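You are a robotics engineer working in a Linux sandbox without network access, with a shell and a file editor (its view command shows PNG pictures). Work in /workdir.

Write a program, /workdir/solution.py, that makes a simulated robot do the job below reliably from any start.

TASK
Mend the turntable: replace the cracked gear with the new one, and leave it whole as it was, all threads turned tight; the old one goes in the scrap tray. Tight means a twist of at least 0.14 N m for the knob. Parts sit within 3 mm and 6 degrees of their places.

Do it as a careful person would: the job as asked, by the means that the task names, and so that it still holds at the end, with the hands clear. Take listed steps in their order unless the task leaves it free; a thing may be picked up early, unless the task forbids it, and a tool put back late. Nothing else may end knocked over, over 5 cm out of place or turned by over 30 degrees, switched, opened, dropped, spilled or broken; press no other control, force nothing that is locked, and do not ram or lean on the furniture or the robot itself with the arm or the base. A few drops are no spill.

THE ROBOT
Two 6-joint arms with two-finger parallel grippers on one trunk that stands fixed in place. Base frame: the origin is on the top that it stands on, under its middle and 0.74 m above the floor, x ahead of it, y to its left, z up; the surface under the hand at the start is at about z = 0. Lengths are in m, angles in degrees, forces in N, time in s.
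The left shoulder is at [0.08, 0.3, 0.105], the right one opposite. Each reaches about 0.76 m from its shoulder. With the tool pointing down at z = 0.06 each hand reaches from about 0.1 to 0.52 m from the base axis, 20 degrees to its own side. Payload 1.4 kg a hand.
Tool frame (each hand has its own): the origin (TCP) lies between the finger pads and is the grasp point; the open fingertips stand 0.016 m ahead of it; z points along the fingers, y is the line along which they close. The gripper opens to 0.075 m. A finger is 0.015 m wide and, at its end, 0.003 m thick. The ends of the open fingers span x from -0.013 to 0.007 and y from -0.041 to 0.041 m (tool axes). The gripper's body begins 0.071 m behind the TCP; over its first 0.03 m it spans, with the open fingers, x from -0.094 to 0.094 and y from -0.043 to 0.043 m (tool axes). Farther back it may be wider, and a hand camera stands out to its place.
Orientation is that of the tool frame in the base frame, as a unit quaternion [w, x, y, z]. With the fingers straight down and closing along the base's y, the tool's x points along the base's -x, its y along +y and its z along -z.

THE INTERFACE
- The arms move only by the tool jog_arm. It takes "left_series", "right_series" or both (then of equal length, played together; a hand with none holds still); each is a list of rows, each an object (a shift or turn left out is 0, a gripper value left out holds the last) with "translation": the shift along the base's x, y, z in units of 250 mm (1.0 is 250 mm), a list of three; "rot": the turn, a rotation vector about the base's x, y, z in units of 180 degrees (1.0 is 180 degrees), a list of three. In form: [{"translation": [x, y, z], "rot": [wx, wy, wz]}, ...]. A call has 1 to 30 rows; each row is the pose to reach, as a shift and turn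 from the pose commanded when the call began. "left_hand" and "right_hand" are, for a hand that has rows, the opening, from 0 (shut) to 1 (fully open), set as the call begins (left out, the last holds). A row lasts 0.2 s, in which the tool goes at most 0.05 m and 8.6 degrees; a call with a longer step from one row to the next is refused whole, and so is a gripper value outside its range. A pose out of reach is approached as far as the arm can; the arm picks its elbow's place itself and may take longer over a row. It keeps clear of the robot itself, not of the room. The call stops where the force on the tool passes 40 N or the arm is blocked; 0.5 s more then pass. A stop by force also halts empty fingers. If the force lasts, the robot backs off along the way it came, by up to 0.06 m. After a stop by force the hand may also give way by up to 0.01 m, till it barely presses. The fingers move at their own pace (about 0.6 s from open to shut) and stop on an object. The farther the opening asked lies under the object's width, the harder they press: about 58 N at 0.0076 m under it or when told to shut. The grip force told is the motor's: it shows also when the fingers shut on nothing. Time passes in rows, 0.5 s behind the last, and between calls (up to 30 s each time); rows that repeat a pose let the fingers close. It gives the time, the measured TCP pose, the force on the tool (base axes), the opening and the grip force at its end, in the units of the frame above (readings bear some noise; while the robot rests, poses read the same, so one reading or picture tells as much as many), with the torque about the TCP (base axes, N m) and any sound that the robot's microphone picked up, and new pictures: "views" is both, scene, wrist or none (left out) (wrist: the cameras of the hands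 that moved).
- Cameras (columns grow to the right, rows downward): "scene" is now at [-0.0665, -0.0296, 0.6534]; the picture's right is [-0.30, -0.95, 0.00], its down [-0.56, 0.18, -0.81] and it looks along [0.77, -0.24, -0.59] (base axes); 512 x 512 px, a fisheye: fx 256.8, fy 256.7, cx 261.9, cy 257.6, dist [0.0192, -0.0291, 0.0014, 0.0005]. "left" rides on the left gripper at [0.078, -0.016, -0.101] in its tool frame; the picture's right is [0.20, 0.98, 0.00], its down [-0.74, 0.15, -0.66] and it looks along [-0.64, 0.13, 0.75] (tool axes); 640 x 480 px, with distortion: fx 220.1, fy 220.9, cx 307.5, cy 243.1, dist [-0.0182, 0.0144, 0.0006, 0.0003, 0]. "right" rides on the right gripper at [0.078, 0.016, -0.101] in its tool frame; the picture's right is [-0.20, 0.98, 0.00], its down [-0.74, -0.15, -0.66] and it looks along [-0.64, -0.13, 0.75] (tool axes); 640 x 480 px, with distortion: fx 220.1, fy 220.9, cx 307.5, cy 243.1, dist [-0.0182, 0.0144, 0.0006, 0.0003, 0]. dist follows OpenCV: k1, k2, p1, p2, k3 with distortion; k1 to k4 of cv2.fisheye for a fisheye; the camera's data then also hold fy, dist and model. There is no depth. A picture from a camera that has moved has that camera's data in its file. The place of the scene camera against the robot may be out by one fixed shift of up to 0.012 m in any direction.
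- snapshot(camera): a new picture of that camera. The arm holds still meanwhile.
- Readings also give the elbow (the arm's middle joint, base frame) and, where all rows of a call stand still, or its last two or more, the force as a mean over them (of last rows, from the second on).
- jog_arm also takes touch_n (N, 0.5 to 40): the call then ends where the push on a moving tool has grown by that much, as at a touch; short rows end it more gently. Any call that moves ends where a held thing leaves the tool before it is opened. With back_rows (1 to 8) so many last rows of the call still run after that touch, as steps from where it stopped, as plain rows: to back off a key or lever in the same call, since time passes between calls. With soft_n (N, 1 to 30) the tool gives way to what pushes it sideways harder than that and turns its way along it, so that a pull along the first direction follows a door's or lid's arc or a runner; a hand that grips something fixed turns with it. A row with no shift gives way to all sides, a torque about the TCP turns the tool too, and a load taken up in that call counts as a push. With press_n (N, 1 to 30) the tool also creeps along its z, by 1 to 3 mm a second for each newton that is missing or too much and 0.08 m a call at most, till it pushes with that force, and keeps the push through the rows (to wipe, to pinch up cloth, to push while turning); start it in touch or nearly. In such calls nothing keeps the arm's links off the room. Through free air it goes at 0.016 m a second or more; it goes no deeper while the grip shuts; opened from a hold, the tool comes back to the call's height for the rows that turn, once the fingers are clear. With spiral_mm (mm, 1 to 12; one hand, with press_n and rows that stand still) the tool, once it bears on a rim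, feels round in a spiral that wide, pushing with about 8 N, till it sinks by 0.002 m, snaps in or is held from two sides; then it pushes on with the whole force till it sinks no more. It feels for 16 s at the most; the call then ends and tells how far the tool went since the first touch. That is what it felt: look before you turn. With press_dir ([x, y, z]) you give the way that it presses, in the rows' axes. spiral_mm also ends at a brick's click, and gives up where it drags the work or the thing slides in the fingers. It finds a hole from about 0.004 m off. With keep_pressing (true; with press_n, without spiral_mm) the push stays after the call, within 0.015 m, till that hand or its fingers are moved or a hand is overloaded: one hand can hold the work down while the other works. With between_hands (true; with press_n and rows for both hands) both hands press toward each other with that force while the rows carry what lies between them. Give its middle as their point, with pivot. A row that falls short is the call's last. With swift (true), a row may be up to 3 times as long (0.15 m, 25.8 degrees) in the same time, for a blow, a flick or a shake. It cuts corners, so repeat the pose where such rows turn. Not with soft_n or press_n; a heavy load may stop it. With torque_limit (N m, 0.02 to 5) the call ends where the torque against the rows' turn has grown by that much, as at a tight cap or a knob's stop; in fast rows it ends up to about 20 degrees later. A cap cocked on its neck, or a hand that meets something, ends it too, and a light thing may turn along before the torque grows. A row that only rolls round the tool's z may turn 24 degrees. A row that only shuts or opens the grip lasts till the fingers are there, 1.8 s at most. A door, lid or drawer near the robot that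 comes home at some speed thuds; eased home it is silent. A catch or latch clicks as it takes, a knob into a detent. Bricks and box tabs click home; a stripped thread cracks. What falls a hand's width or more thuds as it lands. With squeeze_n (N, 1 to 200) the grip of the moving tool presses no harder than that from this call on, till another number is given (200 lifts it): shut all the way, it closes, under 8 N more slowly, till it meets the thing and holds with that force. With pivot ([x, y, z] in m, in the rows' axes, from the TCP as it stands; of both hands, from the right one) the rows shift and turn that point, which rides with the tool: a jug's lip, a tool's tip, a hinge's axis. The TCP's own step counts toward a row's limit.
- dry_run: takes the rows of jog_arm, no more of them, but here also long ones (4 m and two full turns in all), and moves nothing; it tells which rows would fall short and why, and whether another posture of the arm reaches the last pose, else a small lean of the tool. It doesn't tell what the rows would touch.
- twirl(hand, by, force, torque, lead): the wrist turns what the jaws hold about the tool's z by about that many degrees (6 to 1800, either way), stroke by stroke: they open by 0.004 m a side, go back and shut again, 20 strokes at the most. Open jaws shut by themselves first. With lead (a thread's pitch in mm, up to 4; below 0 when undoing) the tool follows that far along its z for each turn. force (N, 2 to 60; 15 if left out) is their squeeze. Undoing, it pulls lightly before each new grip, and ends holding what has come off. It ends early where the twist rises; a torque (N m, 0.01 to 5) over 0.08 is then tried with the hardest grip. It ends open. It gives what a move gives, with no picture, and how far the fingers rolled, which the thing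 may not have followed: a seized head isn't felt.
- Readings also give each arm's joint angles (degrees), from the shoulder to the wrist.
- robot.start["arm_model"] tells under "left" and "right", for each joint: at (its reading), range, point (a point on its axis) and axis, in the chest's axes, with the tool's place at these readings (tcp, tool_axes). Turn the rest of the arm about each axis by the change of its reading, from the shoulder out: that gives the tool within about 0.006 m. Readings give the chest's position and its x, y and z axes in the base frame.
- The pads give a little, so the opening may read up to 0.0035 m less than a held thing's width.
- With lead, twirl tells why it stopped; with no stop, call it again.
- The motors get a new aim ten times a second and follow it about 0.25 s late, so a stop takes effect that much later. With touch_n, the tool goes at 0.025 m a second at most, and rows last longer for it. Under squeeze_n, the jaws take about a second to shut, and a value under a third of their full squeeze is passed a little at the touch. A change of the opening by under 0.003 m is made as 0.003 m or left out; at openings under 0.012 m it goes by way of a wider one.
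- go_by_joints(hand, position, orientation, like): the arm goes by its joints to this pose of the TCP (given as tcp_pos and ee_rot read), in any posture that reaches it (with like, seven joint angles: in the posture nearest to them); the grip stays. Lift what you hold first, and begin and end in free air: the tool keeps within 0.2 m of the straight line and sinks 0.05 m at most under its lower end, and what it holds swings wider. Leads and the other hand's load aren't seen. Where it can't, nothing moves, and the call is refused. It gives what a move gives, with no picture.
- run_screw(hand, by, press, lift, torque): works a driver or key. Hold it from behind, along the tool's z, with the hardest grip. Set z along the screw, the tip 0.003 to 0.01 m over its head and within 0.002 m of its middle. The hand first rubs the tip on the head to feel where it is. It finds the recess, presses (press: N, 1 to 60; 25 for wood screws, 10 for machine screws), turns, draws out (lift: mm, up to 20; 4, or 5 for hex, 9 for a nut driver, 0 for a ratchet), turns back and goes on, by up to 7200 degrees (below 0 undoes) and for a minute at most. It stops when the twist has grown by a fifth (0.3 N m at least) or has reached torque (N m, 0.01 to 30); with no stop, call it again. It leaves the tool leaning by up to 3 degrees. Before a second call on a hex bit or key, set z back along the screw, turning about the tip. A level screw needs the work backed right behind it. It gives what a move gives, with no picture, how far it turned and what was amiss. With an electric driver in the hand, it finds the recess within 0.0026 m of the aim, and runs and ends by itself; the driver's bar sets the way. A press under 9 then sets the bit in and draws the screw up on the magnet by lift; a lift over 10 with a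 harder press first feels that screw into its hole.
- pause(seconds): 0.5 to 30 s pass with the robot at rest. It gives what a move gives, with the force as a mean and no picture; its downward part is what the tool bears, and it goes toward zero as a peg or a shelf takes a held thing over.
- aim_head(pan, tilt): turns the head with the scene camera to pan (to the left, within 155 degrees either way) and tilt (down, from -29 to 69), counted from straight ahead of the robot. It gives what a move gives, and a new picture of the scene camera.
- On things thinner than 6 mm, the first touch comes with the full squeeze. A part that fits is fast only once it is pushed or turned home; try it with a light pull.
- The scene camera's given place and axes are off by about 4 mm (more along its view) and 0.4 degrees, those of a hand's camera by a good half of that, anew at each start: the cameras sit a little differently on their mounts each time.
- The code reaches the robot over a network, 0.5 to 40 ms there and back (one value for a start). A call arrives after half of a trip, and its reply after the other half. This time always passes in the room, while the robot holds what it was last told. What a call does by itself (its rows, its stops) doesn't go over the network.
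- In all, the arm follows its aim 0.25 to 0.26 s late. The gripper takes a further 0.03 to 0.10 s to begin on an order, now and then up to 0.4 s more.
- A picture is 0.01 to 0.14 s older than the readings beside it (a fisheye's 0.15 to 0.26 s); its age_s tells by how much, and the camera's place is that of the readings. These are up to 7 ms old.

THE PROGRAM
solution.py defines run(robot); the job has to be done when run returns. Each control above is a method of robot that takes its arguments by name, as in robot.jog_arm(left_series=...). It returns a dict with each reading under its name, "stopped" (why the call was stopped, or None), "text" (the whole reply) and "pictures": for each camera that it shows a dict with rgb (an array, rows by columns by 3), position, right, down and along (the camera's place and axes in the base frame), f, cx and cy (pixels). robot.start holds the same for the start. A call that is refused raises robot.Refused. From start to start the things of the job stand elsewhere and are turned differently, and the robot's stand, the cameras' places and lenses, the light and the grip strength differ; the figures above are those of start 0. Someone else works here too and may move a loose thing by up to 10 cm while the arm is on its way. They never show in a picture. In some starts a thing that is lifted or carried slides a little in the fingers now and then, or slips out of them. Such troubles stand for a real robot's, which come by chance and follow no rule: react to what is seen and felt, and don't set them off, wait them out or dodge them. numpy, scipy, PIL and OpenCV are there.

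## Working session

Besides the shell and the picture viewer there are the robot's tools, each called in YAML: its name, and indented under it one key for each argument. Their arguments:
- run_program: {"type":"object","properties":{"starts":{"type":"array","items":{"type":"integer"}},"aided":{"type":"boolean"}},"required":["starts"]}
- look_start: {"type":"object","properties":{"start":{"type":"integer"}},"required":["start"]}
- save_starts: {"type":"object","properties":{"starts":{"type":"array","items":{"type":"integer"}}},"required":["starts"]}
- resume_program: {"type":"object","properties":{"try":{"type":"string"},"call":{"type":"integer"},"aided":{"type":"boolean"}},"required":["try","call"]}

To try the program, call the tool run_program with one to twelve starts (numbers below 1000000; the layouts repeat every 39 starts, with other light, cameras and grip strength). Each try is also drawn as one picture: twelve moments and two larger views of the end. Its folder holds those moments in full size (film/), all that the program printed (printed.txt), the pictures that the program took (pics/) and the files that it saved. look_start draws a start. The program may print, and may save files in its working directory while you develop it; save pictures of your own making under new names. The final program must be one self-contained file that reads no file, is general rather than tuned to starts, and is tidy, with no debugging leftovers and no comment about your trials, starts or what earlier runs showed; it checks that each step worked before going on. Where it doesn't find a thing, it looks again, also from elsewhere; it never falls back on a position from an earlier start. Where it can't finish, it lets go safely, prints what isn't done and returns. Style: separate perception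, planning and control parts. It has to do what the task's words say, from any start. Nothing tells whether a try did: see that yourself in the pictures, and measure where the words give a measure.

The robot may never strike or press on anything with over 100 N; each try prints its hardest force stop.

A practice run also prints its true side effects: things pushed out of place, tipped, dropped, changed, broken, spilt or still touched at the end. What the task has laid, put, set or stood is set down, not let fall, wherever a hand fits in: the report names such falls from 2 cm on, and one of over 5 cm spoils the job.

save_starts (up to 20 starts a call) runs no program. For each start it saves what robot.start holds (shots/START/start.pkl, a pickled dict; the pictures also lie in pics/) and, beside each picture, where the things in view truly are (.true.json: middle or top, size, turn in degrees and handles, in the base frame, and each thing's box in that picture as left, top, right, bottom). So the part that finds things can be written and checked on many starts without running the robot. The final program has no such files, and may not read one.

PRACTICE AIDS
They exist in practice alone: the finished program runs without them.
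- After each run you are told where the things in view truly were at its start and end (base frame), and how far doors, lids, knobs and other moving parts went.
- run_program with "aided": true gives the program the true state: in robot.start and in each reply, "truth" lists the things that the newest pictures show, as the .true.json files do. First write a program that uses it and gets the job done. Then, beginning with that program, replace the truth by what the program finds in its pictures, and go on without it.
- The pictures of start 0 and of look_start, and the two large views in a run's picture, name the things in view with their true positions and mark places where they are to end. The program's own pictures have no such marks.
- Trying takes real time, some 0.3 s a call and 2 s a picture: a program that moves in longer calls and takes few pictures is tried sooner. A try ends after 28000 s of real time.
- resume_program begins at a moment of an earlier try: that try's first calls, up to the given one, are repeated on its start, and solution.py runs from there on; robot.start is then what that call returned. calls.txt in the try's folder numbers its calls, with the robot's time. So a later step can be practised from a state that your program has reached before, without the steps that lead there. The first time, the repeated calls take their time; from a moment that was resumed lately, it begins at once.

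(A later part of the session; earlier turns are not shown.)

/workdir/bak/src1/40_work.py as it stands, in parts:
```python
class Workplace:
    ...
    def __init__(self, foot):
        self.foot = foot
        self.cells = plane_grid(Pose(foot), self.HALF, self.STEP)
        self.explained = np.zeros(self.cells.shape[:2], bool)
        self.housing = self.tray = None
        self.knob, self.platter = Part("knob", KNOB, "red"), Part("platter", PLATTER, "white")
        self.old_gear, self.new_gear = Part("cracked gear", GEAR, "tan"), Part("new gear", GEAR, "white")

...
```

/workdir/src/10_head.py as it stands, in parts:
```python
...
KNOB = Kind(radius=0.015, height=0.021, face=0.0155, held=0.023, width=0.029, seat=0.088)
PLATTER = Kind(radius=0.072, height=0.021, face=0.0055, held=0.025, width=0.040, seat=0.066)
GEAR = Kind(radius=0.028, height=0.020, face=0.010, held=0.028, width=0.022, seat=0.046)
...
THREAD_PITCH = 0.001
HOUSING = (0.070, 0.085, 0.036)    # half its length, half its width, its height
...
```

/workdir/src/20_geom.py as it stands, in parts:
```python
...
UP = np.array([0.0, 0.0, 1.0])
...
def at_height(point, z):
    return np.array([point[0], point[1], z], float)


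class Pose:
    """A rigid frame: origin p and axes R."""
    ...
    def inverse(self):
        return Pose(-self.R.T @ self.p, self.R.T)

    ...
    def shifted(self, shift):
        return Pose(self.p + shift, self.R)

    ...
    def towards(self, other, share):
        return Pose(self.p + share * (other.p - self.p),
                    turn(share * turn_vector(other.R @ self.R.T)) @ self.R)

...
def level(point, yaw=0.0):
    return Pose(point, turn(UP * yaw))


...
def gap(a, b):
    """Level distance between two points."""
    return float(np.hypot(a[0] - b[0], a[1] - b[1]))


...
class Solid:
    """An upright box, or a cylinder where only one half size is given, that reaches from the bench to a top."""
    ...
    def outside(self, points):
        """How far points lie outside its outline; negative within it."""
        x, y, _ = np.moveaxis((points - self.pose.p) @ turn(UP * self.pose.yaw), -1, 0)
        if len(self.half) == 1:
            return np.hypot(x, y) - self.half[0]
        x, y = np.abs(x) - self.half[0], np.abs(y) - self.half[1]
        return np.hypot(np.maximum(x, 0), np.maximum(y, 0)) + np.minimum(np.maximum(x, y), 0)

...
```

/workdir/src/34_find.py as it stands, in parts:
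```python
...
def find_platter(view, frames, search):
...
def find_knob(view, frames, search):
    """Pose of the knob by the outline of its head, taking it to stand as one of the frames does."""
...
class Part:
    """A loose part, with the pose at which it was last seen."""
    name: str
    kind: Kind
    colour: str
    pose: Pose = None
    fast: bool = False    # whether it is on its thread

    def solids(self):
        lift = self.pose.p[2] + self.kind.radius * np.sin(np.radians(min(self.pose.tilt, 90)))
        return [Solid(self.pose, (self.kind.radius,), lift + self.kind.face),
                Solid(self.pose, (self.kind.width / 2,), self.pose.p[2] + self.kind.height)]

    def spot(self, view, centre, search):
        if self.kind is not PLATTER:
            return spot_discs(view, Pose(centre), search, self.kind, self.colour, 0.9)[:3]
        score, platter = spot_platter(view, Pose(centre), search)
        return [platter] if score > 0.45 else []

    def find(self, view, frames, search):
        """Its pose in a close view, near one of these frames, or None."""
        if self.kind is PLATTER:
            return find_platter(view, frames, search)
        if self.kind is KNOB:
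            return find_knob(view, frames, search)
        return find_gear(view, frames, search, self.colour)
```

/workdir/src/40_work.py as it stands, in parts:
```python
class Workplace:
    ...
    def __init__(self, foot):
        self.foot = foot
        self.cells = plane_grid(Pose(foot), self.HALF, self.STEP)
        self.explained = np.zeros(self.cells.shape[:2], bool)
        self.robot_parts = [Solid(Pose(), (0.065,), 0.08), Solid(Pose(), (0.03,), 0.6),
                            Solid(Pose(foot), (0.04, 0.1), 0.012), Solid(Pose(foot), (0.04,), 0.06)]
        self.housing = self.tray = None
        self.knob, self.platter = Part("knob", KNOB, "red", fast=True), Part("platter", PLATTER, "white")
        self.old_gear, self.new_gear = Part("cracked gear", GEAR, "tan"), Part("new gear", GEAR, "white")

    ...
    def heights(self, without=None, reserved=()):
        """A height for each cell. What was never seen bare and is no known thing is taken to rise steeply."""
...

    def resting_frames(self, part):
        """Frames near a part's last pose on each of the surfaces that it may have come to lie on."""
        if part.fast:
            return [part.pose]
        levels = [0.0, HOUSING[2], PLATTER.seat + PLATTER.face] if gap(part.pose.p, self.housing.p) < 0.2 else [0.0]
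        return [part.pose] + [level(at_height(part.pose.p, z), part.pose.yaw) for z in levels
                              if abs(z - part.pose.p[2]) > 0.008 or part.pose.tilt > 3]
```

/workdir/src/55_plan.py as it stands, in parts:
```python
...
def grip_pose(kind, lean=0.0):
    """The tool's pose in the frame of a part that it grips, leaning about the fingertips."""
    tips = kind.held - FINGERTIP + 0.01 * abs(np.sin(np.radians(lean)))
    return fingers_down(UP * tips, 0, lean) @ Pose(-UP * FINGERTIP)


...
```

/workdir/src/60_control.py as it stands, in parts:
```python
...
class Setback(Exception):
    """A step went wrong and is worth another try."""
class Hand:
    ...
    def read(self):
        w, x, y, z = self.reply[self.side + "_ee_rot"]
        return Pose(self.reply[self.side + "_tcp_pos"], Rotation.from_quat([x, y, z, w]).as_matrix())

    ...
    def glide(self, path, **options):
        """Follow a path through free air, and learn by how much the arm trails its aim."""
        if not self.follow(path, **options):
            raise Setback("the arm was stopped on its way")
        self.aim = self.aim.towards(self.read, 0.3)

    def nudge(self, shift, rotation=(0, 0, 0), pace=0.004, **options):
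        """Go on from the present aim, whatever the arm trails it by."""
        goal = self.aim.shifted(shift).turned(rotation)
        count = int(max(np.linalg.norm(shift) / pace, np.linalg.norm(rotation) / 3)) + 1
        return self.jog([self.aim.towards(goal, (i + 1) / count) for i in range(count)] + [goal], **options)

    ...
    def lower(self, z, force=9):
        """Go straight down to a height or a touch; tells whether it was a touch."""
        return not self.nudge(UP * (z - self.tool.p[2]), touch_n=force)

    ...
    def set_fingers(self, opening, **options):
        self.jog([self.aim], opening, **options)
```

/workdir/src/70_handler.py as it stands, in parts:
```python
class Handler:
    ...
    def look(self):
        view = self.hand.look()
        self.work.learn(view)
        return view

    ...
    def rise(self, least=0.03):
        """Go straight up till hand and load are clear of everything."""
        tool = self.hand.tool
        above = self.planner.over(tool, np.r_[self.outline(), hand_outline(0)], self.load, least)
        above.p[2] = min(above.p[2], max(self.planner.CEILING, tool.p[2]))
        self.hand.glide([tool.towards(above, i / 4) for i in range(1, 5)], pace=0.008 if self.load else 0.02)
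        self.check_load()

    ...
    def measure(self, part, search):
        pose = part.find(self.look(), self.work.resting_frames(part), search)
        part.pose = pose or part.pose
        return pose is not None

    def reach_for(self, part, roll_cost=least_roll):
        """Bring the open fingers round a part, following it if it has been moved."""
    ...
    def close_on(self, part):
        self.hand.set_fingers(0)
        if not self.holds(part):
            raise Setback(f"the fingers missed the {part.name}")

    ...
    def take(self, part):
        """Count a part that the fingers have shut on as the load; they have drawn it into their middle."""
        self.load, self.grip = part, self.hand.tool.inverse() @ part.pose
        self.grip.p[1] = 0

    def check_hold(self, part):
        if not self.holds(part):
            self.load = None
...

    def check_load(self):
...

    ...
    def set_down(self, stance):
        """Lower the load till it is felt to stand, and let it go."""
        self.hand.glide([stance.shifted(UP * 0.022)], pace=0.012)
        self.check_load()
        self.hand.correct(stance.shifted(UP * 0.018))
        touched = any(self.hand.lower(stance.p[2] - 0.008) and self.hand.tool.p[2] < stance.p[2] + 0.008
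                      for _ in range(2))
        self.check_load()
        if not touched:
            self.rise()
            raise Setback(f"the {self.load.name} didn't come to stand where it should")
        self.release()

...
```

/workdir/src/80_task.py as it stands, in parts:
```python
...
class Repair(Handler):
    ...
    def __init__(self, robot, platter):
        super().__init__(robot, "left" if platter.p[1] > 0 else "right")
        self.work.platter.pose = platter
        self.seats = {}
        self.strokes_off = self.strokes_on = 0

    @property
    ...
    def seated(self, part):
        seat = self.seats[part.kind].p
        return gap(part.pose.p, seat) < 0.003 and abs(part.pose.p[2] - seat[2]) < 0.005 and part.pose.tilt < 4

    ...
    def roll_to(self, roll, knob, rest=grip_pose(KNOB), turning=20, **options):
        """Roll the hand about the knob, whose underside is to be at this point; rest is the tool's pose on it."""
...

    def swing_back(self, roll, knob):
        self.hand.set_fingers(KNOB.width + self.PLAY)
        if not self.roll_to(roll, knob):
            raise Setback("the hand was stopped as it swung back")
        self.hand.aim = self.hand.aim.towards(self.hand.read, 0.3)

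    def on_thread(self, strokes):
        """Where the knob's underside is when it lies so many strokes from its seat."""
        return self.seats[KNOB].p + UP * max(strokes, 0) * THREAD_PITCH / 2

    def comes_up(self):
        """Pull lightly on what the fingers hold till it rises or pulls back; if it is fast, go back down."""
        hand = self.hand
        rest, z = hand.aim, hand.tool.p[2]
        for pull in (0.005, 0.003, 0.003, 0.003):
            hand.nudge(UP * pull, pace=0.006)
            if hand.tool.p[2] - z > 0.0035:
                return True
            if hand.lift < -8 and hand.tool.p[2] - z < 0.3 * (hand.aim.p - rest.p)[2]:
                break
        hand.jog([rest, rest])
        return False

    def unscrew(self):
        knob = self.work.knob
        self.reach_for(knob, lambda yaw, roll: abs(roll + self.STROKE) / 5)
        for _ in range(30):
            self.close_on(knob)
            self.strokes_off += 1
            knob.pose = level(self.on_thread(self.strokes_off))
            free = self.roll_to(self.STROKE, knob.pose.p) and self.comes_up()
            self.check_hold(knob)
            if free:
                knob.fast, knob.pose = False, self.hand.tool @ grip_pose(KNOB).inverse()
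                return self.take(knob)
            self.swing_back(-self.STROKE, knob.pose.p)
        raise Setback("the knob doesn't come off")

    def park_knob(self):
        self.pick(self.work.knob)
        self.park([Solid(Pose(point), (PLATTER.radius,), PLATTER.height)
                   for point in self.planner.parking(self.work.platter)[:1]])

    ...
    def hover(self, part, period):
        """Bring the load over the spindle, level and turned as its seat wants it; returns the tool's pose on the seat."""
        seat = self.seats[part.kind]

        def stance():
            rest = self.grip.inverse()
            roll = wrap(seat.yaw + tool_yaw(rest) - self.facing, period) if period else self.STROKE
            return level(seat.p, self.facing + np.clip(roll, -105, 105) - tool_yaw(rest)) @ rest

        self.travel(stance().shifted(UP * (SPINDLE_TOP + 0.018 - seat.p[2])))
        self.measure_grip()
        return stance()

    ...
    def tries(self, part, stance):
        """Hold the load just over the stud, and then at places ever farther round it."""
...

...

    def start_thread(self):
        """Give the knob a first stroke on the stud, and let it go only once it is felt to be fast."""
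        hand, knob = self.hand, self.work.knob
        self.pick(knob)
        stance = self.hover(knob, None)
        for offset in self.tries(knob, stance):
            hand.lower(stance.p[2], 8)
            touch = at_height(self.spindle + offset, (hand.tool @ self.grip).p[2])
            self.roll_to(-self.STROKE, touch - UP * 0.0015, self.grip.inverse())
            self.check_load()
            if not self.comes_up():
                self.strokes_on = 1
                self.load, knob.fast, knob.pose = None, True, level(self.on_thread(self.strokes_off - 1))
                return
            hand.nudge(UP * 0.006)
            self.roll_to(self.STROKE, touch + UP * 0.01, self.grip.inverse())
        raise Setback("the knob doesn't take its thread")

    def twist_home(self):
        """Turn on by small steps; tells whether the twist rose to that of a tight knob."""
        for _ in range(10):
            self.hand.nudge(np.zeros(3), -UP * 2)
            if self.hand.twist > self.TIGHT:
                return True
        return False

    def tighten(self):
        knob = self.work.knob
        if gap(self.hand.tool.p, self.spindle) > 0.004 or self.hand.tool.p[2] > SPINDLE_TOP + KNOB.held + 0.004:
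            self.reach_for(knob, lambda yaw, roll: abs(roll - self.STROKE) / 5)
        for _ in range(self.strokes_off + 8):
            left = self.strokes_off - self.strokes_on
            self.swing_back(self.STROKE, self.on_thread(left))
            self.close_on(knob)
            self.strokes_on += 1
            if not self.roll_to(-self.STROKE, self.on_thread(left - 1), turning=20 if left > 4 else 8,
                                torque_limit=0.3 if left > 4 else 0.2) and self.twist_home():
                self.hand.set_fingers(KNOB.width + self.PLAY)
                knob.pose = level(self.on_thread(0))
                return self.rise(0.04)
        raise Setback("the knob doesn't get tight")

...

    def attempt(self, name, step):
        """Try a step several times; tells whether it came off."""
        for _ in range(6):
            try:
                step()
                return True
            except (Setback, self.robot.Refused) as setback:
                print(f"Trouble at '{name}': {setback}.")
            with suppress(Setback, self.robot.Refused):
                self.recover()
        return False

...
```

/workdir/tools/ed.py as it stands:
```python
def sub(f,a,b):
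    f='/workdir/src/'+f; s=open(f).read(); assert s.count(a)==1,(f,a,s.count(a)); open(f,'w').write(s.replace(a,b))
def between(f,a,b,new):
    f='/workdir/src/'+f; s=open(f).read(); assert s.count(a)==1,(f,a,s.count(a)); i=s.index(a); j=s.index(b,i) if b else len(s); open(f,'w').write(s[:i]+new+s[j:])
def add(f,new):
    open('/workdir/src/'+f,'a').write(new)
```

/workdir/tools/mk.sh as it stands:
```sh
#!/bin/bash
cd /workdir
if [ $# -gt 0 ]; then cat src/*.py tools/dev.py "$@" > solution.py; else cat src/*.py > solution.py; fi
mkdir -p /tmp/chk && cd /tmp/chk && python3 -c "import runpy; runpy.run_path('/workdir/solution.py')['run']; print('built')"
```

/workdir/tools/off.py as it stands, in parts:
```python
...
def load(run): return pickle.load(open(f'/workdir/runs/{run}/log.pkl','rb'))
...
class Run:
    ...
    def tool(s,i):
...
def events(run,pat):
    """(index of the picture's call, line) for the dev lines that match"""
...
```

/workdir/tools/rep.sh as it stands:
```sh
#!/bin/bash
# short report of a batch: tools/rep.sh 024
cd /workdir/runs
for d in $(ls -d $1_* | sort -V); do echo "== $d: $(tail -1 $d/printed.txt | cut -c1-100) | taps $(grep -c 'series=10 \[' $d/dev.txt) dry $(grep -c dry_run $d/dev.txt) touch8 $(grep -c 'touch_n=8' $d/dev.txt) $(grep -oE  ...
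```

```bash
cd /workdir && cat > /tmp/e1.py <<'EOF'
exec(open('/workdir/tools/ed.py').read())
sub('34_find.py','    fast: bool = False    # whether it is on its thread\n','')
sub('40_work.py','Part("knob", KNOB, "red", fast=True)','Part("knob", KNOB, "red")')
between('40_work.py','    def resting_frames(',None,'''    def locate(self, part, view, search):
        """A part's pose in a close view, near its last one or on any surface that it may have fallen on; or None."""
        levels = [0.0]
        if gap(part.pose.p, self.housing.p) < 0.2:
            levels = [KNOB.seat + 0.004, PLATTER.seat + PLATTER.face, GEAR.seat + 0.006, HOUSING[2], 0.0]
        frames = [part.pose] + [level(at_height(part.pose.p, z), part.pose.yaw) for z in levels
                                if abs(z - part.pose.p[2]) > 0.006 or part.pose.tilt > 3]
        if part.kind is not KNOB:
            return part.find(view, frames, search)
        for pose in filter(None, (part.find(view, [frame], search) for frame in frames)):
            if abs(max(solid.heights(pose.p) for solid in self.solids(part)) - pose.p[2]) < 0.011:
                return pose
        return None

    def forget(self, point, radius):
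        self.explained &= Solid(Pose(point), (radius,), 0).outside(self.cells) > 0
''')
sub('70_handler.py','pose = part.find(self.look(), self.work.resting_frames(part), search)','pose = self.work.locate(part, self.look(), search)')
sub('70_handler.py','''        if not touched:
            self.rise()
''','''        if not touched:
            self.work.forget(self.load.pose.p, self.load.kind.radius)
''')
sub('70_handler.py','''        self.hand.glide([tool.towards(above, i / 4) for i in range(1, 5)], pace=0.008 if self.load else 0.02)''','''        care = {"pace": 0.008, "touch_n": 25} if self.load else {"pace": 0.02}
        self.hand.glide([tool.towards(above, i / 4) for i in range(1, 5)], **care)''')
between('80_task.py','    def on_thread(','    def comes_up','''    def on_thread(self, strokes):
        """Note that the knob lies so many strokes from its seat; returns where its underside then is."""
        self.strokes = strokes
        self.work.knob.pose = self.seats[KNOB].shifted(UP * max(strokes, 0) * THREAD_PITCH / 2)
        return self.work.knob.pose.p

''')
sub('80_task.py','        self.strokes_off = self.strokes_on = 0\n','        self.strokes = self.thread = 0    # the strokes from the knob to its seat, and those of the whole thread\n')
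between('80_task.py','    def swing_back(','    def on_thread','''    def swing_back(self, roll):
        """Let go of the knob, roll back and grip it anew."""
        knob = self.work.knob
        self.hand.set_fingers(KNOB.width + self.PLAY)
        if not self.roll_to(roll, knob.pose.p):
            raise Setback("the hand was stopped as it swung back")
        self.hand.aim = self.hand.aim.towards(self.hand.read, 0.3)
        self.close_on(knob)

''')
between('80_task.py','    def unscrew(','    def park_knob','''    def knob_is_fast(self):
        """Feel whether the knob in the fingers is on its thread; if it isn't, it becomes the load."""
        knob = self.work.knob
        free = gap(knob.pose.p, self.spindle) > 0.008 or self.comes_up()
        self.check_hold(knob)
        if free:
            knob.pose = self.hand.tool @ grip_pose(KNOB).inverse()
            self.take(knob)
        return not free

    def grip_knob(self, start):
        """Grip the knob wherever it is, on the spindle at the start of a stroke; tells whether it is fast."""
        knob = self.work.knob
        if self.load:
            return False
        on_spindle = gap(knob.pose.p, self.spindle) < 0.008
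        self.reach_for(knob, (lambda yaw, roll: abs(roll - start) / 5) if on_spindle else least_roll)
        self.close_on(knob)
        return self.knob_is_fast()

    def unscrew(self):
        fast = self.grip_knob(-self.STROKE)
        while fast:
            if self.strokes > 40:
                raise Setback("the knob doesn't come off")
            self.roll_to(self.STROKE, self.on_thread(self.strokes + 1))
            self.thread = self.strokes
            self.check_hold(self.work.knob)
            fast = self.knob_is_fast()
            if fast:
                self.swing_back(-self.STROKE)

''')
between('80_task.py','    def start_thread(','    def twist_home','''    def start_thread(self):
        """Give the knob a first stroke on the stud, and let it go only once it is felt to be fast."""
        hand, knob = self.hand, self.work.knob
        self.rise()
        stance = self.hover(knob, None)
        for offset in self.tries(knob, stance):
            hand.lower(stance.p[2], 8)
            touch = at_height(self.spindle + offset, (hand.tool @ self.grip).p[2])
            self.roll_to(-self.STROKE, touch - UP * 0.0015, self.grip.inverse())
            self.check_load()
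            free = self.comes_up()
            self.check_load()
            if not free:
                self.load = None
                self.on_thread(self.thread - 1)
                return
            hand.nudge(UP * 0.004)
            self.roll_to(self.STROKE, touch + UP * 0.01, self.grip.inverse())
        raise Setback("the knob doesn't take its thread")

''')
between('80_task.py','    def tighten(','    def attempt','''    def screw_on(self):
        knob = self.work.knob
        if not self.grip_knob(self.STROKE):
            self.start_thread()
        for _ in range(self.thread + 8):
            self.swing_back(self.STROKE)
            near = self.strokes <= 4
            stopped = not self.roll_to(-self.STROKE, self.on_thread(self.strokes - 1), turning=8 if near else 20,
                                       torque_limit=0.2 if near else 0.3)
            self.check_hold(knob)
            if stopped and self.twist_home():
                self.on_thread(0)
                self.hand.set_fingers(KNOB.width + self.PLAY)
                return self.rise(0.04)
        raise Setback("the knob doesn't get tight")

    def check(self):
        """See that the platter is in its place and the knob right down on it."""
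        platter, view = self.work.platter, self.look()
        platter.pose = platter.find(view, [self.seats[PLATTER]], 0.01) or platter.pose
        seat = level(platter.pose.p + UP * (KNOB.seat - PLATTER.seat))
        knob = self.work.knob.find(view, [seat], 0.01)
        if not (self.seated(platter) and knob and gap(knob.p, seat.p) < 0.0025):
            raise Setback("the platter or the knob doesn't sit in its place")

    def steps(self):
        return [("survey the bench", self.survey),
                ("unscrew the knob", self.unscrew),
                ("put the knob aside", self.park_knob),
                ("put the platter aside", self.park_platter),
                ("grip the cracked gear", self.grip_old_gear),
                ("put the cracked gear in the scrap tray", self.scrap_gear),
                ("fit the new gear", self.fit_gear),
                ("fit the platter", self.fit_platter),
                ("screw the knob on tight", self.screw_on),
                ("check the turntable", self.check)]

''')
sub('80_task.py','''"""Bring the load over the spindle, level and turned as its seat wants it; returns the tool's pose on the seat."""''','''"""Bring the load over the spindle, level and turned as its seat wants; returns the tool's pose on the seat."""''')
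EOF
python3 /tmp/e1.py; tools/mk.sh tools/x6.py; python3 tools/lint.py; cat > /tmp/t1.py <<'EOF'
exec(open('/workdir/tools/off.py').read())
for run in sorted(os.listdir('runs')):
    if not run.startswith(('024','023')): continue
    ev=events(run,'STEP check')
    if not ev: continue
    R=Run(run); v=R.view(ev[0][0]); p=find_platter(v,[R.platter],0.01); seat=level(p.p+UP*0.022); k=find_knob(v,[seat],0.01)
    print(run[-2:],'%.1f/%.1f'%(gap(k.p,seat.p)*1e3,gap(p.p,R.platter.p)*1e3),end='  ')
EOF
python3 /tmp/t1.py
```

```text
built
undefined set() set()
unused [] []
long [] lines 1421
12 0.2/2.2  16 0.6/1.4  17 0.4/1.1  18 0.5/0.9  20 0.6/1.4  21 0.0/1.2  22 0.1/0.9  23 0.1/2.0  24 0.2/0.5  15 0.5/0.7  18 0.2/1.1  19 0.3/1.6  25 0.9/0.8  26 0.2/1.9  27 0.1/1.2  28 0.4/1.3  29 0.5/1.0  30 0.6/2.1  31 0.7/1.1  32 0.3/1.9  t4 0.3/1.2  
```

```bash
cd /workdir && cat > /tmp/e1.py <<'EOF'
exec(open('/workdir/tools/ed.py').read())
between('80_task.py','        free = gap(knob.pose.p, self.spindle) > 0.008','    def grip_knob','''        if gap(knob.pose.p, self.spindle) < 0.008:
            free = self.comes_up()
            self.check_hold(knob)
            if not free:
                return True
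            knob.pose = self.hand.tool @ grip_pose(KNOB).inverse()
        self.take(knob)
        return False

''')
sub('80_task.py','return gap(part.pose.p, seat) < 0.003 and abs(part.pose.p[2] - seat[2]) < 0.005 and part.pose.tilt < 4','return gap(part.pose.p, seat) < 0.005 and abs(part.pose.p[2] - seat[2]) < 0.005 and part.pose.tilt < 4')
between('80_task.py','        platter, view = self.work.platter, self.look()','    def steps','''        work, view = self.work, self.look()
        platter = work.platter.find(view, [self.seats[PLATTER]], 0.01)
        if platter is None:
            raise Setback("the platter's markers could not be made out")
        work.platter.pose, seat = platter, level(platter.p + UP * (KNOB.seat - PLATTER.seat))
        knob = work.knob.find(view, [seat], 0.01)
        if not (self.seated(work.platter) and knob and gap(knob.p, seat.p) < 0.0025):
            raise Setback("the platter or the knob doesn't sit in its place")

''')
EOF
python3 /tmp/e1.py; tools/mk.sh tools/x6.py; python3 tools/lint.py
```

```text
built
undefined set() set()
unused [] []
long [] lines 1425
```

run_program:
  starts: [33,34,35,36,37,38,41,50,60,70,76,89]
  aided: true

```text
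start 33: the program ran to its end; ended at 463 s after 321 calls; force stops 0; side effects: none; picture: runs/026_start33/film.png
truly, at the start (base frame, m): new gear middle [0.144, -0.157, 0.01], turned -138.0 degrees; marker platter middle [0.277, -0.1, 0.077], turned -90.0 degrees; knob middle [0.277, -0.1, 0.098], turned -90.0 degrees; scrap tray top [0.333, -0.268, 0.004], turned -68.0 degrees; scrap tray middle [0.333, -0.268, 0.014], turned -68.0 degrees; leaflet middle [0.56, -0.195, 0.133], turned -86.0 degrees; rubber pad middle [0.367, -0.535, 0.012], turned -75.0 degrees; toothed rack middle [0.282, -0.576, 0.017], turned -85.0 degrees; pinion middle [0.217, -0.54, 0.009], turned 0.0 degrees; gripper finger middle [0.377, -0.615, 0.043], turned -100.0 degrees; servo middle [0.215, -0.62, 0.025], turned -78.0 degrees
truly, at the end (base frame, m): idler wheel middle [0.277, -0.136, 0.047], turned -90.0 degrees; marker platter middle [0.277, -0.1, 0.077], turned -90.0 degrees; knob middle [0.277, -0.1, 0.098], turned -110.0 degrees; cracked gear middle [0.335, -0.273, 0.014], turned -128.0 degrees; scrap tray top [0.333, -0.268, 0.004], turned -68.0 degrees; scrap tray middle [0.333, -0.268, 0.014], turned -68.0 degrees; leaflet middle [0.56, -0.195, 0.133], turned -86.0 degrees; rubber pad middle [0.367, -0.535, 0.012], turned -75.0 degrees; pinion middle [0.217, -0.54, 0.009], turned 0.0 degrees; toothed rack middle [0.282, -0.576, 0.017], turned -85.0 degrees; gripper finger middle [0.377, -0.615, 0.043], turned -100.0 degrees; servo middle [0.215, -0.62, 0.025], turned -78.0 degrees
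The turntable is mended.

start 34: the program ran to its end; ended at 385 s after 278 calls; force stops 0; side effects: none; picture: runs/026_start34/film.png
truly, at the start (base frame, m): new gear middle [0.371, -0.388, 0.01], turned -127.0 degrees; marker platter middle [0.267, -0.158, 0.077], turned -45.0 degrees; knob middle [0.267, -0.158, 0.098], turned -45.0 degrees; scrap tray top [0.475, -0.267, 0.004], turned -42.0 degrees; scrap tray middle [0.475, -0.267, 0.014], turned -42.0 degrees; pinion middle [0.535, -0.511, 0.009], turned 45.0 degrees; rubber pad middle [0.638, -0.402, 0.012], turned -30.0 degrees; leaflet middle [0.501, 0.031, 0.133], turned -55.0 degrees; gripper finger middle [0.701, -0.451, 0.043], turned -55.0 degrees
truly, at the end (base frame, m): marker platter middle [0.267, -0.158, 0.077], turned -45.0 degrees; knob middle [0.267, -0.158, 0.098], turned 108.0 degrees; cracked gear middle [0.473, -0.261, 0.014], turned -75.0 degrees; scrap tray top [0.475, -0.267, 0.004], turned -42.0 degrees; scrap tray middle [0.475, -0.267, 0.014], turned -42.0 degrees; leaflet middle [0.501, 0.031, 0.133], turned -55.0 degrees; rubber pad middle [0.638, -0.402, 0.012], turned -30.0 degrees; servo middle [0.591, -0.569, 0.025], turned -33.0 degrees
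The turntable is mended.

start 35: the program ran to its end; ended at 381 s after 271 calls; force stops 0; side effects: none; picture: runs/026_start35/film.png
truly, at the start (base frame, m): new gear middle [0.222, -0.351, 0.01], turned 29.0 degrees; marker platter middle [0.267, -0.158, 0.077], turned -45.0 degrees; knob middle [0.267, -0.158, 0.098], turned -45.0 degrees; scrap tray top [0.463, -0.312, 0.004], turned -78.0 degrees; scrap tray middle [0.463, -0.312, 0.014], turned -78.0 degrees; pinion middle [0.535, -0.511, 0.009], turned 45.0 degrees; rubber pad middle [0.638, -0.402, 0.012], turned -30.0 degrees; toothed rack middle [0.606, -0.491, 0.017], turned -40.0 degrees; leaflet middle [0.581, -0.021, 0.133], turned -38.0 degrees; servo middle [0.591, -0.569, 0.025], turned -33.0 degrees; gripper finger middle [0.701, -0.451, 0.043], turned -55.0 degrees
truly, at the end (base frame, m): marker platter middle [0.266, -0.158, 0.077], turned -45.0 degrees; knob middle [0.267, -0.158, 0.098], turned 111.0 degrees; cracked gear middle [0.463, -0.313, 0.014], turned -82.0 degrees; scrap tray top [0.463, -0.312, 0.004], turned -78.0 degrees; scrap tray middle [0.463, -0.312, 0.014], turned -78.0 degrees; leaflet middle [0.581, -0.021, 0.133], turned -38.0 degrees; rubber pad middle [0.638, -0.402, 0.012], turned -30.0 degrees; servo middle [0.591, -0.569, 0.025], turned -33.0 degrees
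The turntable is mended.

start 36: the program ran to its end; ended at 423 s after 299 calls; force stops 0; side effects: none; picture: runs/026_start36/film.png
truly, at the start (base frame, m): new gear middle [0.177, -0.136, 0.01], turned 7.0 degrees; marker platter middle [0.277, -0.1, 0.077], turned -90.0 degrees; knob middle [0.277, -0.1, 0.098], turned -90.0 degrees; scrap tray top [0.253, -0.297, 0.004], turned -91.0 degrees; scrap tray middle [0.253, -0.297, 0.014], turned -91.0 degrees; leaflet middle [0.598, -0.17, 0.133], turned -92.0 degrees; rubber pad middle [0.367, -0.535, 0.012], turned -75.0 degrees; toothed rack middle [0.282, -0.576, 0.017], turned -85.0 degrees; pinion middle [0.217, -0.54, 0.009], turned 0.0 degrees; gripper finger middle [0.377, -0.615, 0.043], turned -100.0 degrees; servo middle [0.215, -0.62, 0.025], turned -78.0 degrees
truly, at the end (base frame, m): idler wheel middle [0.277, -0.136, 0.047], turned -90.0 degrees; marker platter middle [0.277, -0.1, 0.077], turned -90.0 degrees; knob middle [0.277, -0.1, 0.098], turned 76.0 degrees; cracked gear middle [0.255, -0.3, 0.014], turned -149.0 degrees; scrap tray top [0.253, -0.297, 0.004], turned -91.0 degrees; scrap tray middle [0.253, -0.297, 0.014], turned -91.0 degrees; rubber pad middle [0.367, -0.535, 0.012], turned -75.0 degrees; pinion middle [0.217, -0.54, 0.009], turned 0.0 degrees; toothed rack middle [0.282, -0.576, 0.017], turned -85.0 degrees; leaflet middle [0.598, -0.17, 0.133], turned -92.0 degrees; gripper finger middle [0.377, -0.615, 0.043], turned -100.0 degrees; servo middle [0.215, -0.62, 0.025], turned -78.0 degrees
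Trouble at 'fit the new gear': row 1 steps farther than a row can; nothing moved.
Trouble at 'fit the new gear': row 1 steps farther than a row can; nothing moved.
Trouble at 'fit the new gear': row 1 steps farther than a row can; nothing moved.
The turntable is mended.

start 37: the program ran to its end; ended at 386 s after 272 calls; force stops 0; side effects: none; picture: runs/026_start37/film.png
truly, at the start (base frame, m): new gear middle [0.32, -0.358, 0.01], turned 69.0 degrees; marker platter middle [0.267, -0.158, 0.077], turned -45.0 degrees; knob middle [0.267, -0.158, 0.098], turned -45.0 degrees; scrap tray top [0.476, -0.185, 0.004], turned -39.0 degrees; scrap tray middle [0.476, -0.185, 0.014], turned -39.0 degrees; pinion middle [0.535, -0.511, 0.009], turned 45.0 degrees; rubber pad middle [0.638, -0.402, 0.012], turned -30.0 degrees; leaflet middle [0.481, 0.088, 0.133], turned -50.0 degrees; servo middle [0.591, -0.569, 0.025], turned -33.0 degrees; gripper finger middle [0.701, -0.451, 0.043], turned -55.0 degrees
truly, at the end (base frame, m): marker platter middle [0.267, -0.158, 0.077], turned -45.0 degrees; knob middle [0.267, -0.158, 0.098], turned 113.0 degrees; cracked gear middle [0.478, -0.184, 0.014], turned -63.0 degrees; scrap tray top [0.476, -0.185, 0.004], turned -39.0 degrees; scrap tray middle [0.476, -0.185, 0.014], turned -39.0 degrees; leaflet middle [0.481, 0.088, 0.133], turned -50.0 degrees; rubber pad middle [0.638, -0.402, 0.012], turned -30.0 degrees; servo middle [0.591, -0.569, 0.025], turned -33.0 degrees
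The turntable is mended.

start 38: the program ran to its end; ended at 282 s after 227 calls; force stops 0; side effects: none; picture: runs/026_start38/film.png
truly, at the start (base frame, m): new gear middle [0.182, -0.219, 0.01], turned 130.0 degrees; marker platter middle [0.277, -0.1, 0.077], turned -90.0 degrees; knob middle [0.277, -0.1, 0.098], turned -90.0 degrees; scrap tray top [0.33, -0.279, 0.004], turned -67.0 degrees; scrap tray middle [0.33, -0.279, 0.014], turned -67.0 degrees; leaflet middle [0.57, -0.165, 0.133], turned -99.0 degrees; rubber pad middle [0.367, -0.535, 0.012], turned -75.0 degrees; toothed rack middle [0.282, -0.576, 0.017], turned -85.0 degrees; pinion middle [0.217, -0.54, 0.009], turned 0.0 degrees; gripper finger middle [0.377, -0.615, 0.043], turned -100.0 degrees; servo middle [0.215, -0.62, 0.025], turned -78.0 degrees
truly, at the end (base frame, m): idler wheel middle [0.277, -0.136, 0.047], turned -90.0 degrees; new gear middle [0.277, -0.1, 0.056], turned -159.0 degrees; marker platter middle [0.116, -0.114, 0.011], turned 3.0 degrees; knob middle [0.197, 0.047, 0.011], turned -31.0 degrees; cracked gear middle [0.334, -0.281, 0.014], turned -129.0 degrees; scrap tray top [0.33, -0.279, 0.004], turned -67.0 degrees; scrap tray middle [0.33, -0.279, 0.014], turned -67.0 degrees; rubber pad middle [0.367, -0.535, 0.012], turned -75.0 degrees; leaflet middle [0.57, -0.165, 0.133], turned -99.0 degrees; pinion middle [0.217, -0.54, 0.009], turned 0.0 degrees; toothed rack middle [0.282, -0.576, 0.017], turned -85.0 degrees; gripper finger middle [0.377, -0.615, 0.043], turned -100.0 degrees; servo middle [0.215, -0.62, 0.025], turned -78.0 degrees
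Trouble at 'fit the platter': the arm was stopped on its way.
Trouble at 'fit the platter': the arm was stopped on its way.
Trouble at 'fit the platter': the arm was stopped on its way.
Trouble at 'fit the platter': the arm was stopped on its way.
Trouble at 'fit the platter': the arm was stopped on its way.
Trouble at 'fit the platter': the arm was stopped on its way.
Not done: fit the platter, screw the knob on tight, check the turntable.

start 41: the program ran to its end; ended at 546 s after 361 calls; force stops 0; side effects: none; picture: runs/026_start41/film.png
truly, at the start (base frame, m): new gear middle [0.225, -0.348, 0.01], turned 72.0 degrees; marker platter middle [0.267, -0.158, 0.077], turned -45.0 degrees; knob middle [0.267, -0.158, 0.098], turned -45.0 degrees; scrap tray top [0.422, -0.306, 0.004], turned -62.0 degrees; scrap tray middle [0.422, -0.306, 0.014], turned -62.0 degrees; leaflet middle [0.485, -0.057, 0.133], turned -47.0 degrees; pinion middle [0.535, -0.511, 0.009], turned 45.0 degrees; rubber pad middle [0.638, -0.402, 0.012], turned -30.0 degrees; servo middle [0.591, -0.569, 0.025], turned -33.0 degrees; gripper finger middle [0.701, -0.451, 0.043], turned -55.0 degrees
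truly, at the end (base frame, m): marker platter middle [0.266, -0.158, 0.077], turned -44.0 degrees; knob middle [0.267, -0.158, 0.098], turned -79.0 degrees; cracked gear middle [0.421, -0.301, 0.014], turned -67.0 degrees; scrap tray top [0.422, -0.306, 0.004], turned -62.0 degrees; scrap tray middle [0.422, -0.306, 0.014], turned -62.0 degrees; leaflet middle [0.487, -0.058, 0.133], turned -47.0 degrees; rubber pad middle [0.638, -0.402, 0.012], turned -30.0 degrees; servo middle [0.591, -0.569, 0.025], turned -33.0 degrees
Trouble at 'put the cracked gear in the scrap tray': the arm was stopped on its way.
Trouble at 'fit the new gear': the new gear didn't go down the spindle.
Trouble at 'fit the platter': the arm was stopped on its way.
Trouble at 'fit the platter': the arm was stopped on its way.
The turntable is mended.

start 50: the program ran to its end; ended at 399 s after 288 calls; force stops 0; side effects: none; picture: runs/026_start50/film.png
truly, at the start (base frame, m): new gear middle [0.291, -0.388, 0.01], turned -155.0 degrees; marker platter middle [0.267, -0.158, 0.077], turned -45.0 degrees; knob middle [0.267, -0.158, 0.098], turned -45.0 degrees; scrap tray top [0.434, -0.333, 0.004], turned -158.0 degrees; scrap tray middle [0.434, -0.333, 0.014], turned -158.0 degrees; pinion middle [0.535, -0.511, 0.009], turned 45.0 degrees; rubber pad middle [0.638, -0.402, 0.012], turned -30.0 degrees; leaflet middle [0.556, -0.051, 0.133], turned -64.0 degrees; servo middle [0.591, -0.569, 0.025], turned -33.0 degrees; gripper finger middle [0.701, -0.451, 0.043], turned -55.0 degrees
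truly, at the end (base frame, m): marker platter middle [0.267, -0.158, 0.077], turned -45.0 degrees; knob middle [0.267, -0.158, 0.098], turned 89.0 degrees; cracked gear middle [0.438, -0.333, 0.014], turned -71.0 degrees; scrap tray top [0.434, -0.333, 0.004], turned -158.0 degrees; scrap tray middle [0.434, -0.333, 0.014], turned -158.0 degrees; leaflet middle [0.556, -0.051, 0.133], turned -64.0 degrees; pinion middle [0.535, -0.511, 0.009], turned 45.0 degrees; rubber pad middle [0.638, -0.402, 0.012], turned -30.0 degrees; servo middle [0.591, -0.569, 0.025], turned -33.0 degrees
Trouble at 'fit the platter': the arm was stopped on its way.
The turntable is mended.

start 60: the program ran to its end; ended at 394 s after 282 calls; force stops 0; side effects: none; picture: runs/026_start60/film.png
truly, at the start (base frame, m): new gear middle [0.27, -0.319, 0.01], turned 36.0 degrees; marker platter middle [0.277, -0.1, 0.077], turned -90.0 degrees; knob middle [0.277, -0.1, 0.098], turned -90.0 degrees; scrap tray top [0.432, -0.293, 0.004], turned -75.0 degrees; scrap tray middle [0.432, -0.293, 0.014], turned -75.0 degrees; rubber pad middle [0.367, -0.535, 0.012], turned -75.0 degrees; toothed rack middle [0.282, -0.576, 0.017], turned -85.0 degrees; leaflet middle [0.559, 0.019, 0.133], turned -78.0 degrees; pinion middle [0.217, -0.54, 0.009], turned 0.0 degrees; gripper finger middle [0.377, -0.615, 0.043], turned -100.0 degrees; servo middle [0.215, -0.62, 0.025], turned -78.0 degrees
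truly, at the end (base frame, m): idler wheel middle [0.277, -0.136, 0.047], turned -90.0 degrees; marker platter middle [0.277, -0.1, 0.077], turned -90.0 degrees; knob middle [0.277, -0.1, 0.098], turned 69.0 degrees; cracked gear middle [0.433, -0.295, 0.014], turned -120.0 degrees; scrap tray top [0.432, -0.293, 0.004], turned -75.0 degrees; scrap tray middle [0.432, -0.293, 0.014], turned -75.0 degrees; rubber pad middle [0.367, -0.535, 0.012], turned -75.0 degrees; pinion middle [0.217, -0.54, 0.009], turned 0.0 degrees; toothed rack middle [0.282, -0.576, 0.017], turned -85.0 degrees; leaflet middle [0.559, 0.019, 0.133], turned -78.0 degrees; gripper finger middle [0.377, -0.615, 0.043], turned -100.0 degrees; servo middle [0.215, -0.62, 0.025], turned -78.0 degrees
The turntable is mended.

start 70: the program ran to its end; ended at 486 s after 334 calls; force stops 0; side effects: none; picture: runs/026_start70/film.png
truly, at the start (base frame, m): new gear middle [0.149, -0.197, 0.01], turned -117.0 degrees; marker platter middle [0.196, -0.087, 0.077], turned -45.0 degrees; knob middle [0.196, -0.087, 0.098], turned -45.0 degrees; scrap tray top [0.264, -0.304, 0.004], turned 88.0 degrees; scrap tray middle [0.264, -0.304, 0.014], turned 88.0 degrees; leaflet middle [0.357, 0.035, 0.133], turned -44.0 degrees; pinion middle [0.465, -0.441, 0.009], turned 45.0 degrees; rubber pad middle [0.567, -0.331, 0.012], turned -30.0 degrees; toothed rack middle [0.536, -0.42, 0.017], turned -40.0 degrees; servo middle [0.52, -0.499, 0.025], turned -33.0 degrees; gripper finger middle [0.631, -0.38, 0.043], turned -55.0 degrees; slotted cover middle [0.758, -0.486, 0.004], turned -43.0 degrees
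truly, at the end (base frame, m): idler wheel middle [0.222, -0.112, 0.047], turned -47.0 degrees; marker platter middle [0.196, -0.087, 0.077], turned -45.0 degrees; knob middle [0.196, -0.087, 0.098], turned 98.0 degrees; cracked gear middle [0.263, -0.306, 0.014], turned -161.0 degrees; scrap tray top [0.264, -0.304, 0.004], turned 88.0 degrees; scrap tray middle [0.264, -0.304, 0.014], turned 88.0 degrees; leaflet middle [0.357, 0.035, 0.133], turned -44.0 degrees; toothed rack middle [0.536, -0.42, 0.017], turned -40.0 degrees; rubber pad middle [0.567, -0.331, 0.012], turned -30.0 degrees; gripper finger middle [0.631, -0.38, 0.043], turned -55.0 degrees
Trouble at 'put the platter aside': the platter didn't come to stand where it should.
The turntable is mended.

start 76: the program ran to its end; ended at 392 s after 278 calls; force stops 0; side effects: none; picture: runs/026_start76/film.png
truly, at the start (base frame, m): new gear middle [0.32, -0.358, 0.01], turned 69.0 degrees; marker platter middle [0.267, -0.158, 0.077], turned -45.0 degrees; knob middle [0.267, -0.158, 0.098], turned -45.0 degrees; scrap tray top [0.476, -0.185, 0.004], turned -39.0 degrees; scrap tray middle [0.476, -0.185, 0.014], turned -39.0 degrees; pinion middle [0.535, -0.511, 0.009], turned 45.0 degrees; rubber pad middle [0.638, -0.402, 0.012], turned -30.0 degrees; leaflet middle [0.481, 0.088, 0.133], turned -50.0 degrees; servo middle [0.591, -0.569, 0.025], turned -33.0 degrees; gripper finger middle [0.701, -0.451, 0.043], turned -55.0 degrees
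truly, at the end (base frame, m): marker platter middle [0.266, -0.158, 0.077], turned -47.0 degrees; knob middle [0.267, -0.158, 0.098], turned 101.0 degrees; cracked gear middle [0.482, -0.184, 0.014], turned -62.0 degrees; scrap tray top [0.476, -0.185, 0.004], turned -39.0 degrees; scrap tray middle [0.476, -0.185, 0.014], turned -39.0 degrees; leaflet middle [0.481, 0.088, 0.133], turned -50.0 degrees; rubber pad middle [0.638, -0.402, 0.012], turned -30.0 degrees; servo middle [0.591, -0.569, 0.025], turned -33.0 degrees
The turntable is mended.

start 89: the program ran to its end; ended at 384 s after 273 calls; force stops 0; side effects: none; picture: runs/026_start89/film.png
truly, at the start (base frame, m): new gear middle [0.291, -0.388, 0.01], turned -155.0 degrees; marker platter middle [0.267, -0.158, 0.077], turned -45.0 degrees; knob middle [0.267, -0.158, 0.098], turned -45.0 degrees; scrap tray top [0.434, -0.333, 0.004], turned -158.0 degrees; scrap tray middle [0.434, -0.333, 0.014], turned -158.0 degrees; pinion middle [0.535, -0.511, 0.009], turned 45.0 degrees; rubber pad middle [0.638, -0.402, 0.012], turned -30.0 degrees; leaflet middle [0.556, -0.051, 0.133], turned -64.0 degrees; servo middle [0.591, -0.569, 0.025], turned -33.0 degrees; gripper finger middle [0.701, -0.451, 0.043], turned -55.0 degrees
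truly, at the end (base frame, m): marker platter middle [0.267, -0.158, 0.077], turned -45.0 degrees; knob middle [0.267, -0.158, 0.098], turned 91.0 degrees; cracked gear middle [0.44, -0.331, 0.014], turned -86.0 degrees; scrap tray top [0.434, -0.333, 0.004], turned -158.0 degrees; scrap tray middle [0.434, -0.333, 0.014], turned -158.0 degrees; leaflet middle [0.556, -0.051, 0.133], turned -64.0 degrees; pinion middle [0.535, -0.511, 0.009], turned 45.0 degrees; rubber pad middle [0.638, -0.402, 0.012], turned -30.0 degrees; servo middle [0.591, -0.569, 0.025], turned -33.0 degrees
The turntable is mended.
```

```bash
cd /workdir && tools/rep.sh 026 | grep == | cut -c1-20,45-90 | paste - - ; f(){ grep -B$2 -m$3 SETBACK runs/026_start$1/dev.txt | grep -v -E 'CHECKP|every row' | sed 's/the commanded pose is now the measured one//; s/right hand out of reach, approached as far as the arm can//' | cut -c1-230; echo; }; f 36 6 1; f 38 4 2; f 50 3 1; f 70 7 1
```

```text
== 026_start33: The aps 5 dry 11 touch8 5 	== 026_start34: The aps 2 dry 12 touch8 1 
== 026_start35: The aps 2 dry 11 touch8 1 	== 026_start36: The aps 2 dry 11 touch8 2 
== 026_start37: The aps 4 dry 10 touch8 1 	== 026_start38: Not crew the knob on tight, check the turntable. |
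== 026_start41: The aps 26 dry 15 touch8 4       1 left the tool 	== 026_start50: The aps 2 dry 13 touch8 1       1 left the tool 
== 026_start60: The aps 2 dry 11 touch8 2 	== 026_start70: The aps 2 dry 12 touch8 2 
== 026_start76: The aps 3 dry 11 touch8 1 	== 026_start89: The aps 2 dry 11 touch8 1 
> measure new gear True [175.1 -133.8 1.4 | 7.3 0.3 0.4] ([0.177, -0.136, 0.01], 7.0, 0)
  #169 220.6s series=6 [175.0 -130.9 29.9 | 160.5 -0.2 -0.5] F [0.5, -0.1, 3.0] Mz -0.08 w 38.2 0.1
  #170 221.6s series=1 hand=0.0 [175.1 -130.7 29.7 | 160.5 -0.1 -0.5] F [-2.1, -2.7, 5.1] Mz 0.01 w 19.7 50.6
  #171 225.1s series=10 touch_n=25 [176.0 -129.3 94.7 | 160.9 -0.1 -0.5] F [0.3, 0.3, -3.5] Mz -0.01 w 19.7 49.7
  #172 228.9s series=16 [280.8 -99.4 142.7 | 50.9 0.0 -0.1] F [-4.6, -4.0, -2.9] Mz 0.06 w 19.5 50.0
> grip new gear True [3.4 1.3 26.1 | 153.2 -0.1 1.3] at [276.7 -102.5 115.9 | -102.9 -0.6 -1.2] ([0.279, -0.101, 0.124], -104.0, 0)
>> SETBACK 173 row 1 steps farther than a row can; nothing moved

  #194 244.3s series=6 [18.9 -115.8 30.4 | 0.1 1.7 1.6] F [-0.2, -0.1, 2.3] Mz -0.01 w 56.4 0.0
  #195 245.2s series=1 hand=0.0 [18.8 -115.9 30.3 | 0.1 1.7 1.6] F [-0.1, 4.4, 4.1] Mz 0.07 w 37.6 59.1
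  #196 249.6s series=13 touch_n=25 [20.5 -115.6 118.5 | 0.1 1.5 2.1] F [1.5, -2.0, -3.7] Mz 0.03 w 37.6 59.0
  #197 250.9s series=30 [21.3 -114.7 170.4 | -0.3 1.5 2.4] F [1.0, -2.7, -4.6] Mz 0.07 w 37.6 59.4 : row 3 (row 3: joint 4 at its end (1 is at the shoulder); short by 0.007 m and 0.0 degrees)
>> SETBACK 197 the arm was stopped on its way
--
>> STEP fit the platter 198 252s
  #199 253.0s series=2 touch_n=25 [21.2 -116.3 170.8 | -0.4 1.4 1.9] F [0.1, 0.1, -2.2] Mz 0.04 w 37.6 59.2
  #200 253.9s series=30 [21.2 -116.3 170.8 | -0.4 1.4 1.9] F [-0.2, -0.7, -2.3] Mz 0.04 w 37.6 58.9 : row 1 (row 1: joint 4 at its end (1 is at the shoulder); short by 0.021 m and 0.0 degrees)
>> SETBACK 200 the arm was stopped on its way

  #185 235.0s series=6 [173.3 68.7 28.1 | 59.8 -3.3 2.2] F [-0.5, 0.0, 2.0] Mz 0.05 w 55.7 0.1
  #186 236.4s series=1 hand=0.0 [173.6 68.6 27.9 | 59.7 -3.2 2.3] F [-2.7, -6.9, 0.9] Mz 0.05 w 38.8 53.0
  #187 239.7s series=7 touch_n=25 [174.7 68.7 67.1 | 59.7 -3.0 2.2] F [-0.9, 0.4, 0.1] Mz -0.02 w 0.0 40.5 stopped in row 7: the held thing left the tool; 
>> SETBACK 187 the arm was stopped on its way

  #134 177.6s series=20 [425.3 -284.2 73.2 | -54.9 -1.7 -2.0] F [-7.9, -0.6, -2.0] Mz 0.09 w 39.1 51.3
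> grip platter True [0.3 0.6 26.0 | -3.5 0.1 -0.1] at [427.7 -279.1 44.1 | -52.4 -0.2 -1.0] ([0.425, -0.285, 0.059], -143.0, 1)
  #136 178.8s series=3 [427.5 -284.1 51.6 | -55.2 -1.9 -1.5] F [-1.0, -0.1, 1.2] Mz 0.08 w 39.1 50.0
  #137 180.2s series=3 [426.5 -280.9 45.6 | -55.3 -1.5 -1.2] F [1.4, -0.6, 0.3] Mz 0.07 w 39.1 51.4
  #138 182.3s series=8 touch_n=9 [425.6 -281.0 24.2 | -55.5 -1.2 -1.1] F [3.0, 0.1, 8.0] Mz 0.1 w 39.1 50.8
  #139 183.2s series=2 touch_n=9 [425.1 -280.6 22.8 | -55.5 -1.2 -1.1] F [5.8, -0.4, 12.8] Mz 0.08 w 39.1 50.8
>> SETBACK 139 the platter didn't come to stand where it should
```

```bash
cd /workdir && grep -B2 SETBACK runs/026_start41/dev.txt | grep -v -E 'CHECKP|every row' | sed 's/the commanded pose is now the measured one//; s/right hand out of reach, approached as far as the arm can//' | cut -c1-230; grep '^> knob' runs/026_start41/dev.txt | sed -n 4p; python3 - <<'EOF'
exec(open('/workdir/tools/off.py').read())
L=load('026_start41'); last=None
for i,(n,kw,r) in enumerate(L):
    for t in r.get('truth',[]):
        if t['name']=='leaflet' and 'centre' in t and t['centre'][1]>-0.2 and t['centre']!=last: last=t['centre']; print(i,last,t['yaw'])
EOF
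```

```text
  #148 197.3s series=9 touch_n=25 [269.7 -156.3 120.7 | 34.7 -0.1 0.1] F [0.2, 0.1, -2.2] Mz 0.02 w 0.0 40.9 stopped in row 7: the held thing left the tool; 
>> SETBACK 148 the arm was stopped on its way
--
  #220 314.4s series=3 [267.3 -157.9 75.2 | 33.1 -3.3 2.5] F [-3.0, -2.8, 3.8] Mz -0.05 w 20.6 54.0
  #221 315.5s series=3 touch_n=14 [267.0 -157.8 75.4 | 33.2 -3.6 2.4] F [-2.8, -3.4, -0.1] Mz 0.01 w 20.6 53.0 stopped in row 3: TOUCH; aim on line
>> SETBACK 221 the new gear didn't go down the spindle
--
  #243 344.3s series=6 touch_n=25 [198.2 134.6 64.6 | 163.1 0.5 -0.1] F [-2.0, -7.4, -4.0] Mz -0.04 w 38.1 53.0
  #244 346.4s series=20 [250.2 53.1 137.4 | 145.0 0.4 -0.1] F [2.5, 6.7, 0.5] Mz 0.05 w 38.1 52.8 : row 7 (row 7: joint 4 at its end (1 is at the shoulder); short by 0.01 m and 2.0 degrees)
>> SETBACK 244 the arm was stopped on its way
--
  #246 348.2s series=2 touch_n=25 [248.2 50.3 142.0 | 144.9 0.3 -0.3] F [2.5, 3.1, -2.0] Mz 0.07 w 38.1 52.9 : row 1 (row 1: joint 4 at its end (1 is at the shoulder); short by 0.005 m and 0.0 degrees)
>> SETBACK 246 the arm was stopped on its way
> knob [311.3 -314.8 -0.2 | -3.7 0.2 -0.2] platt [177.5 44.5 6.5 | 111.9 -0.7 -0.1] crack None new g [224.6 -348.6 0.5 | 2.5 -1.4 -1.8] tray [437.9 -324.1 0.0 | 30.0 0.0 0.0] housing [267.9 -158.1 0.0 | 45.0 0.0 0.0]
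0 [0.485, -0.057, 0.133] -47.0
244 [0.487, -0.058, 0.133] -47.0
```

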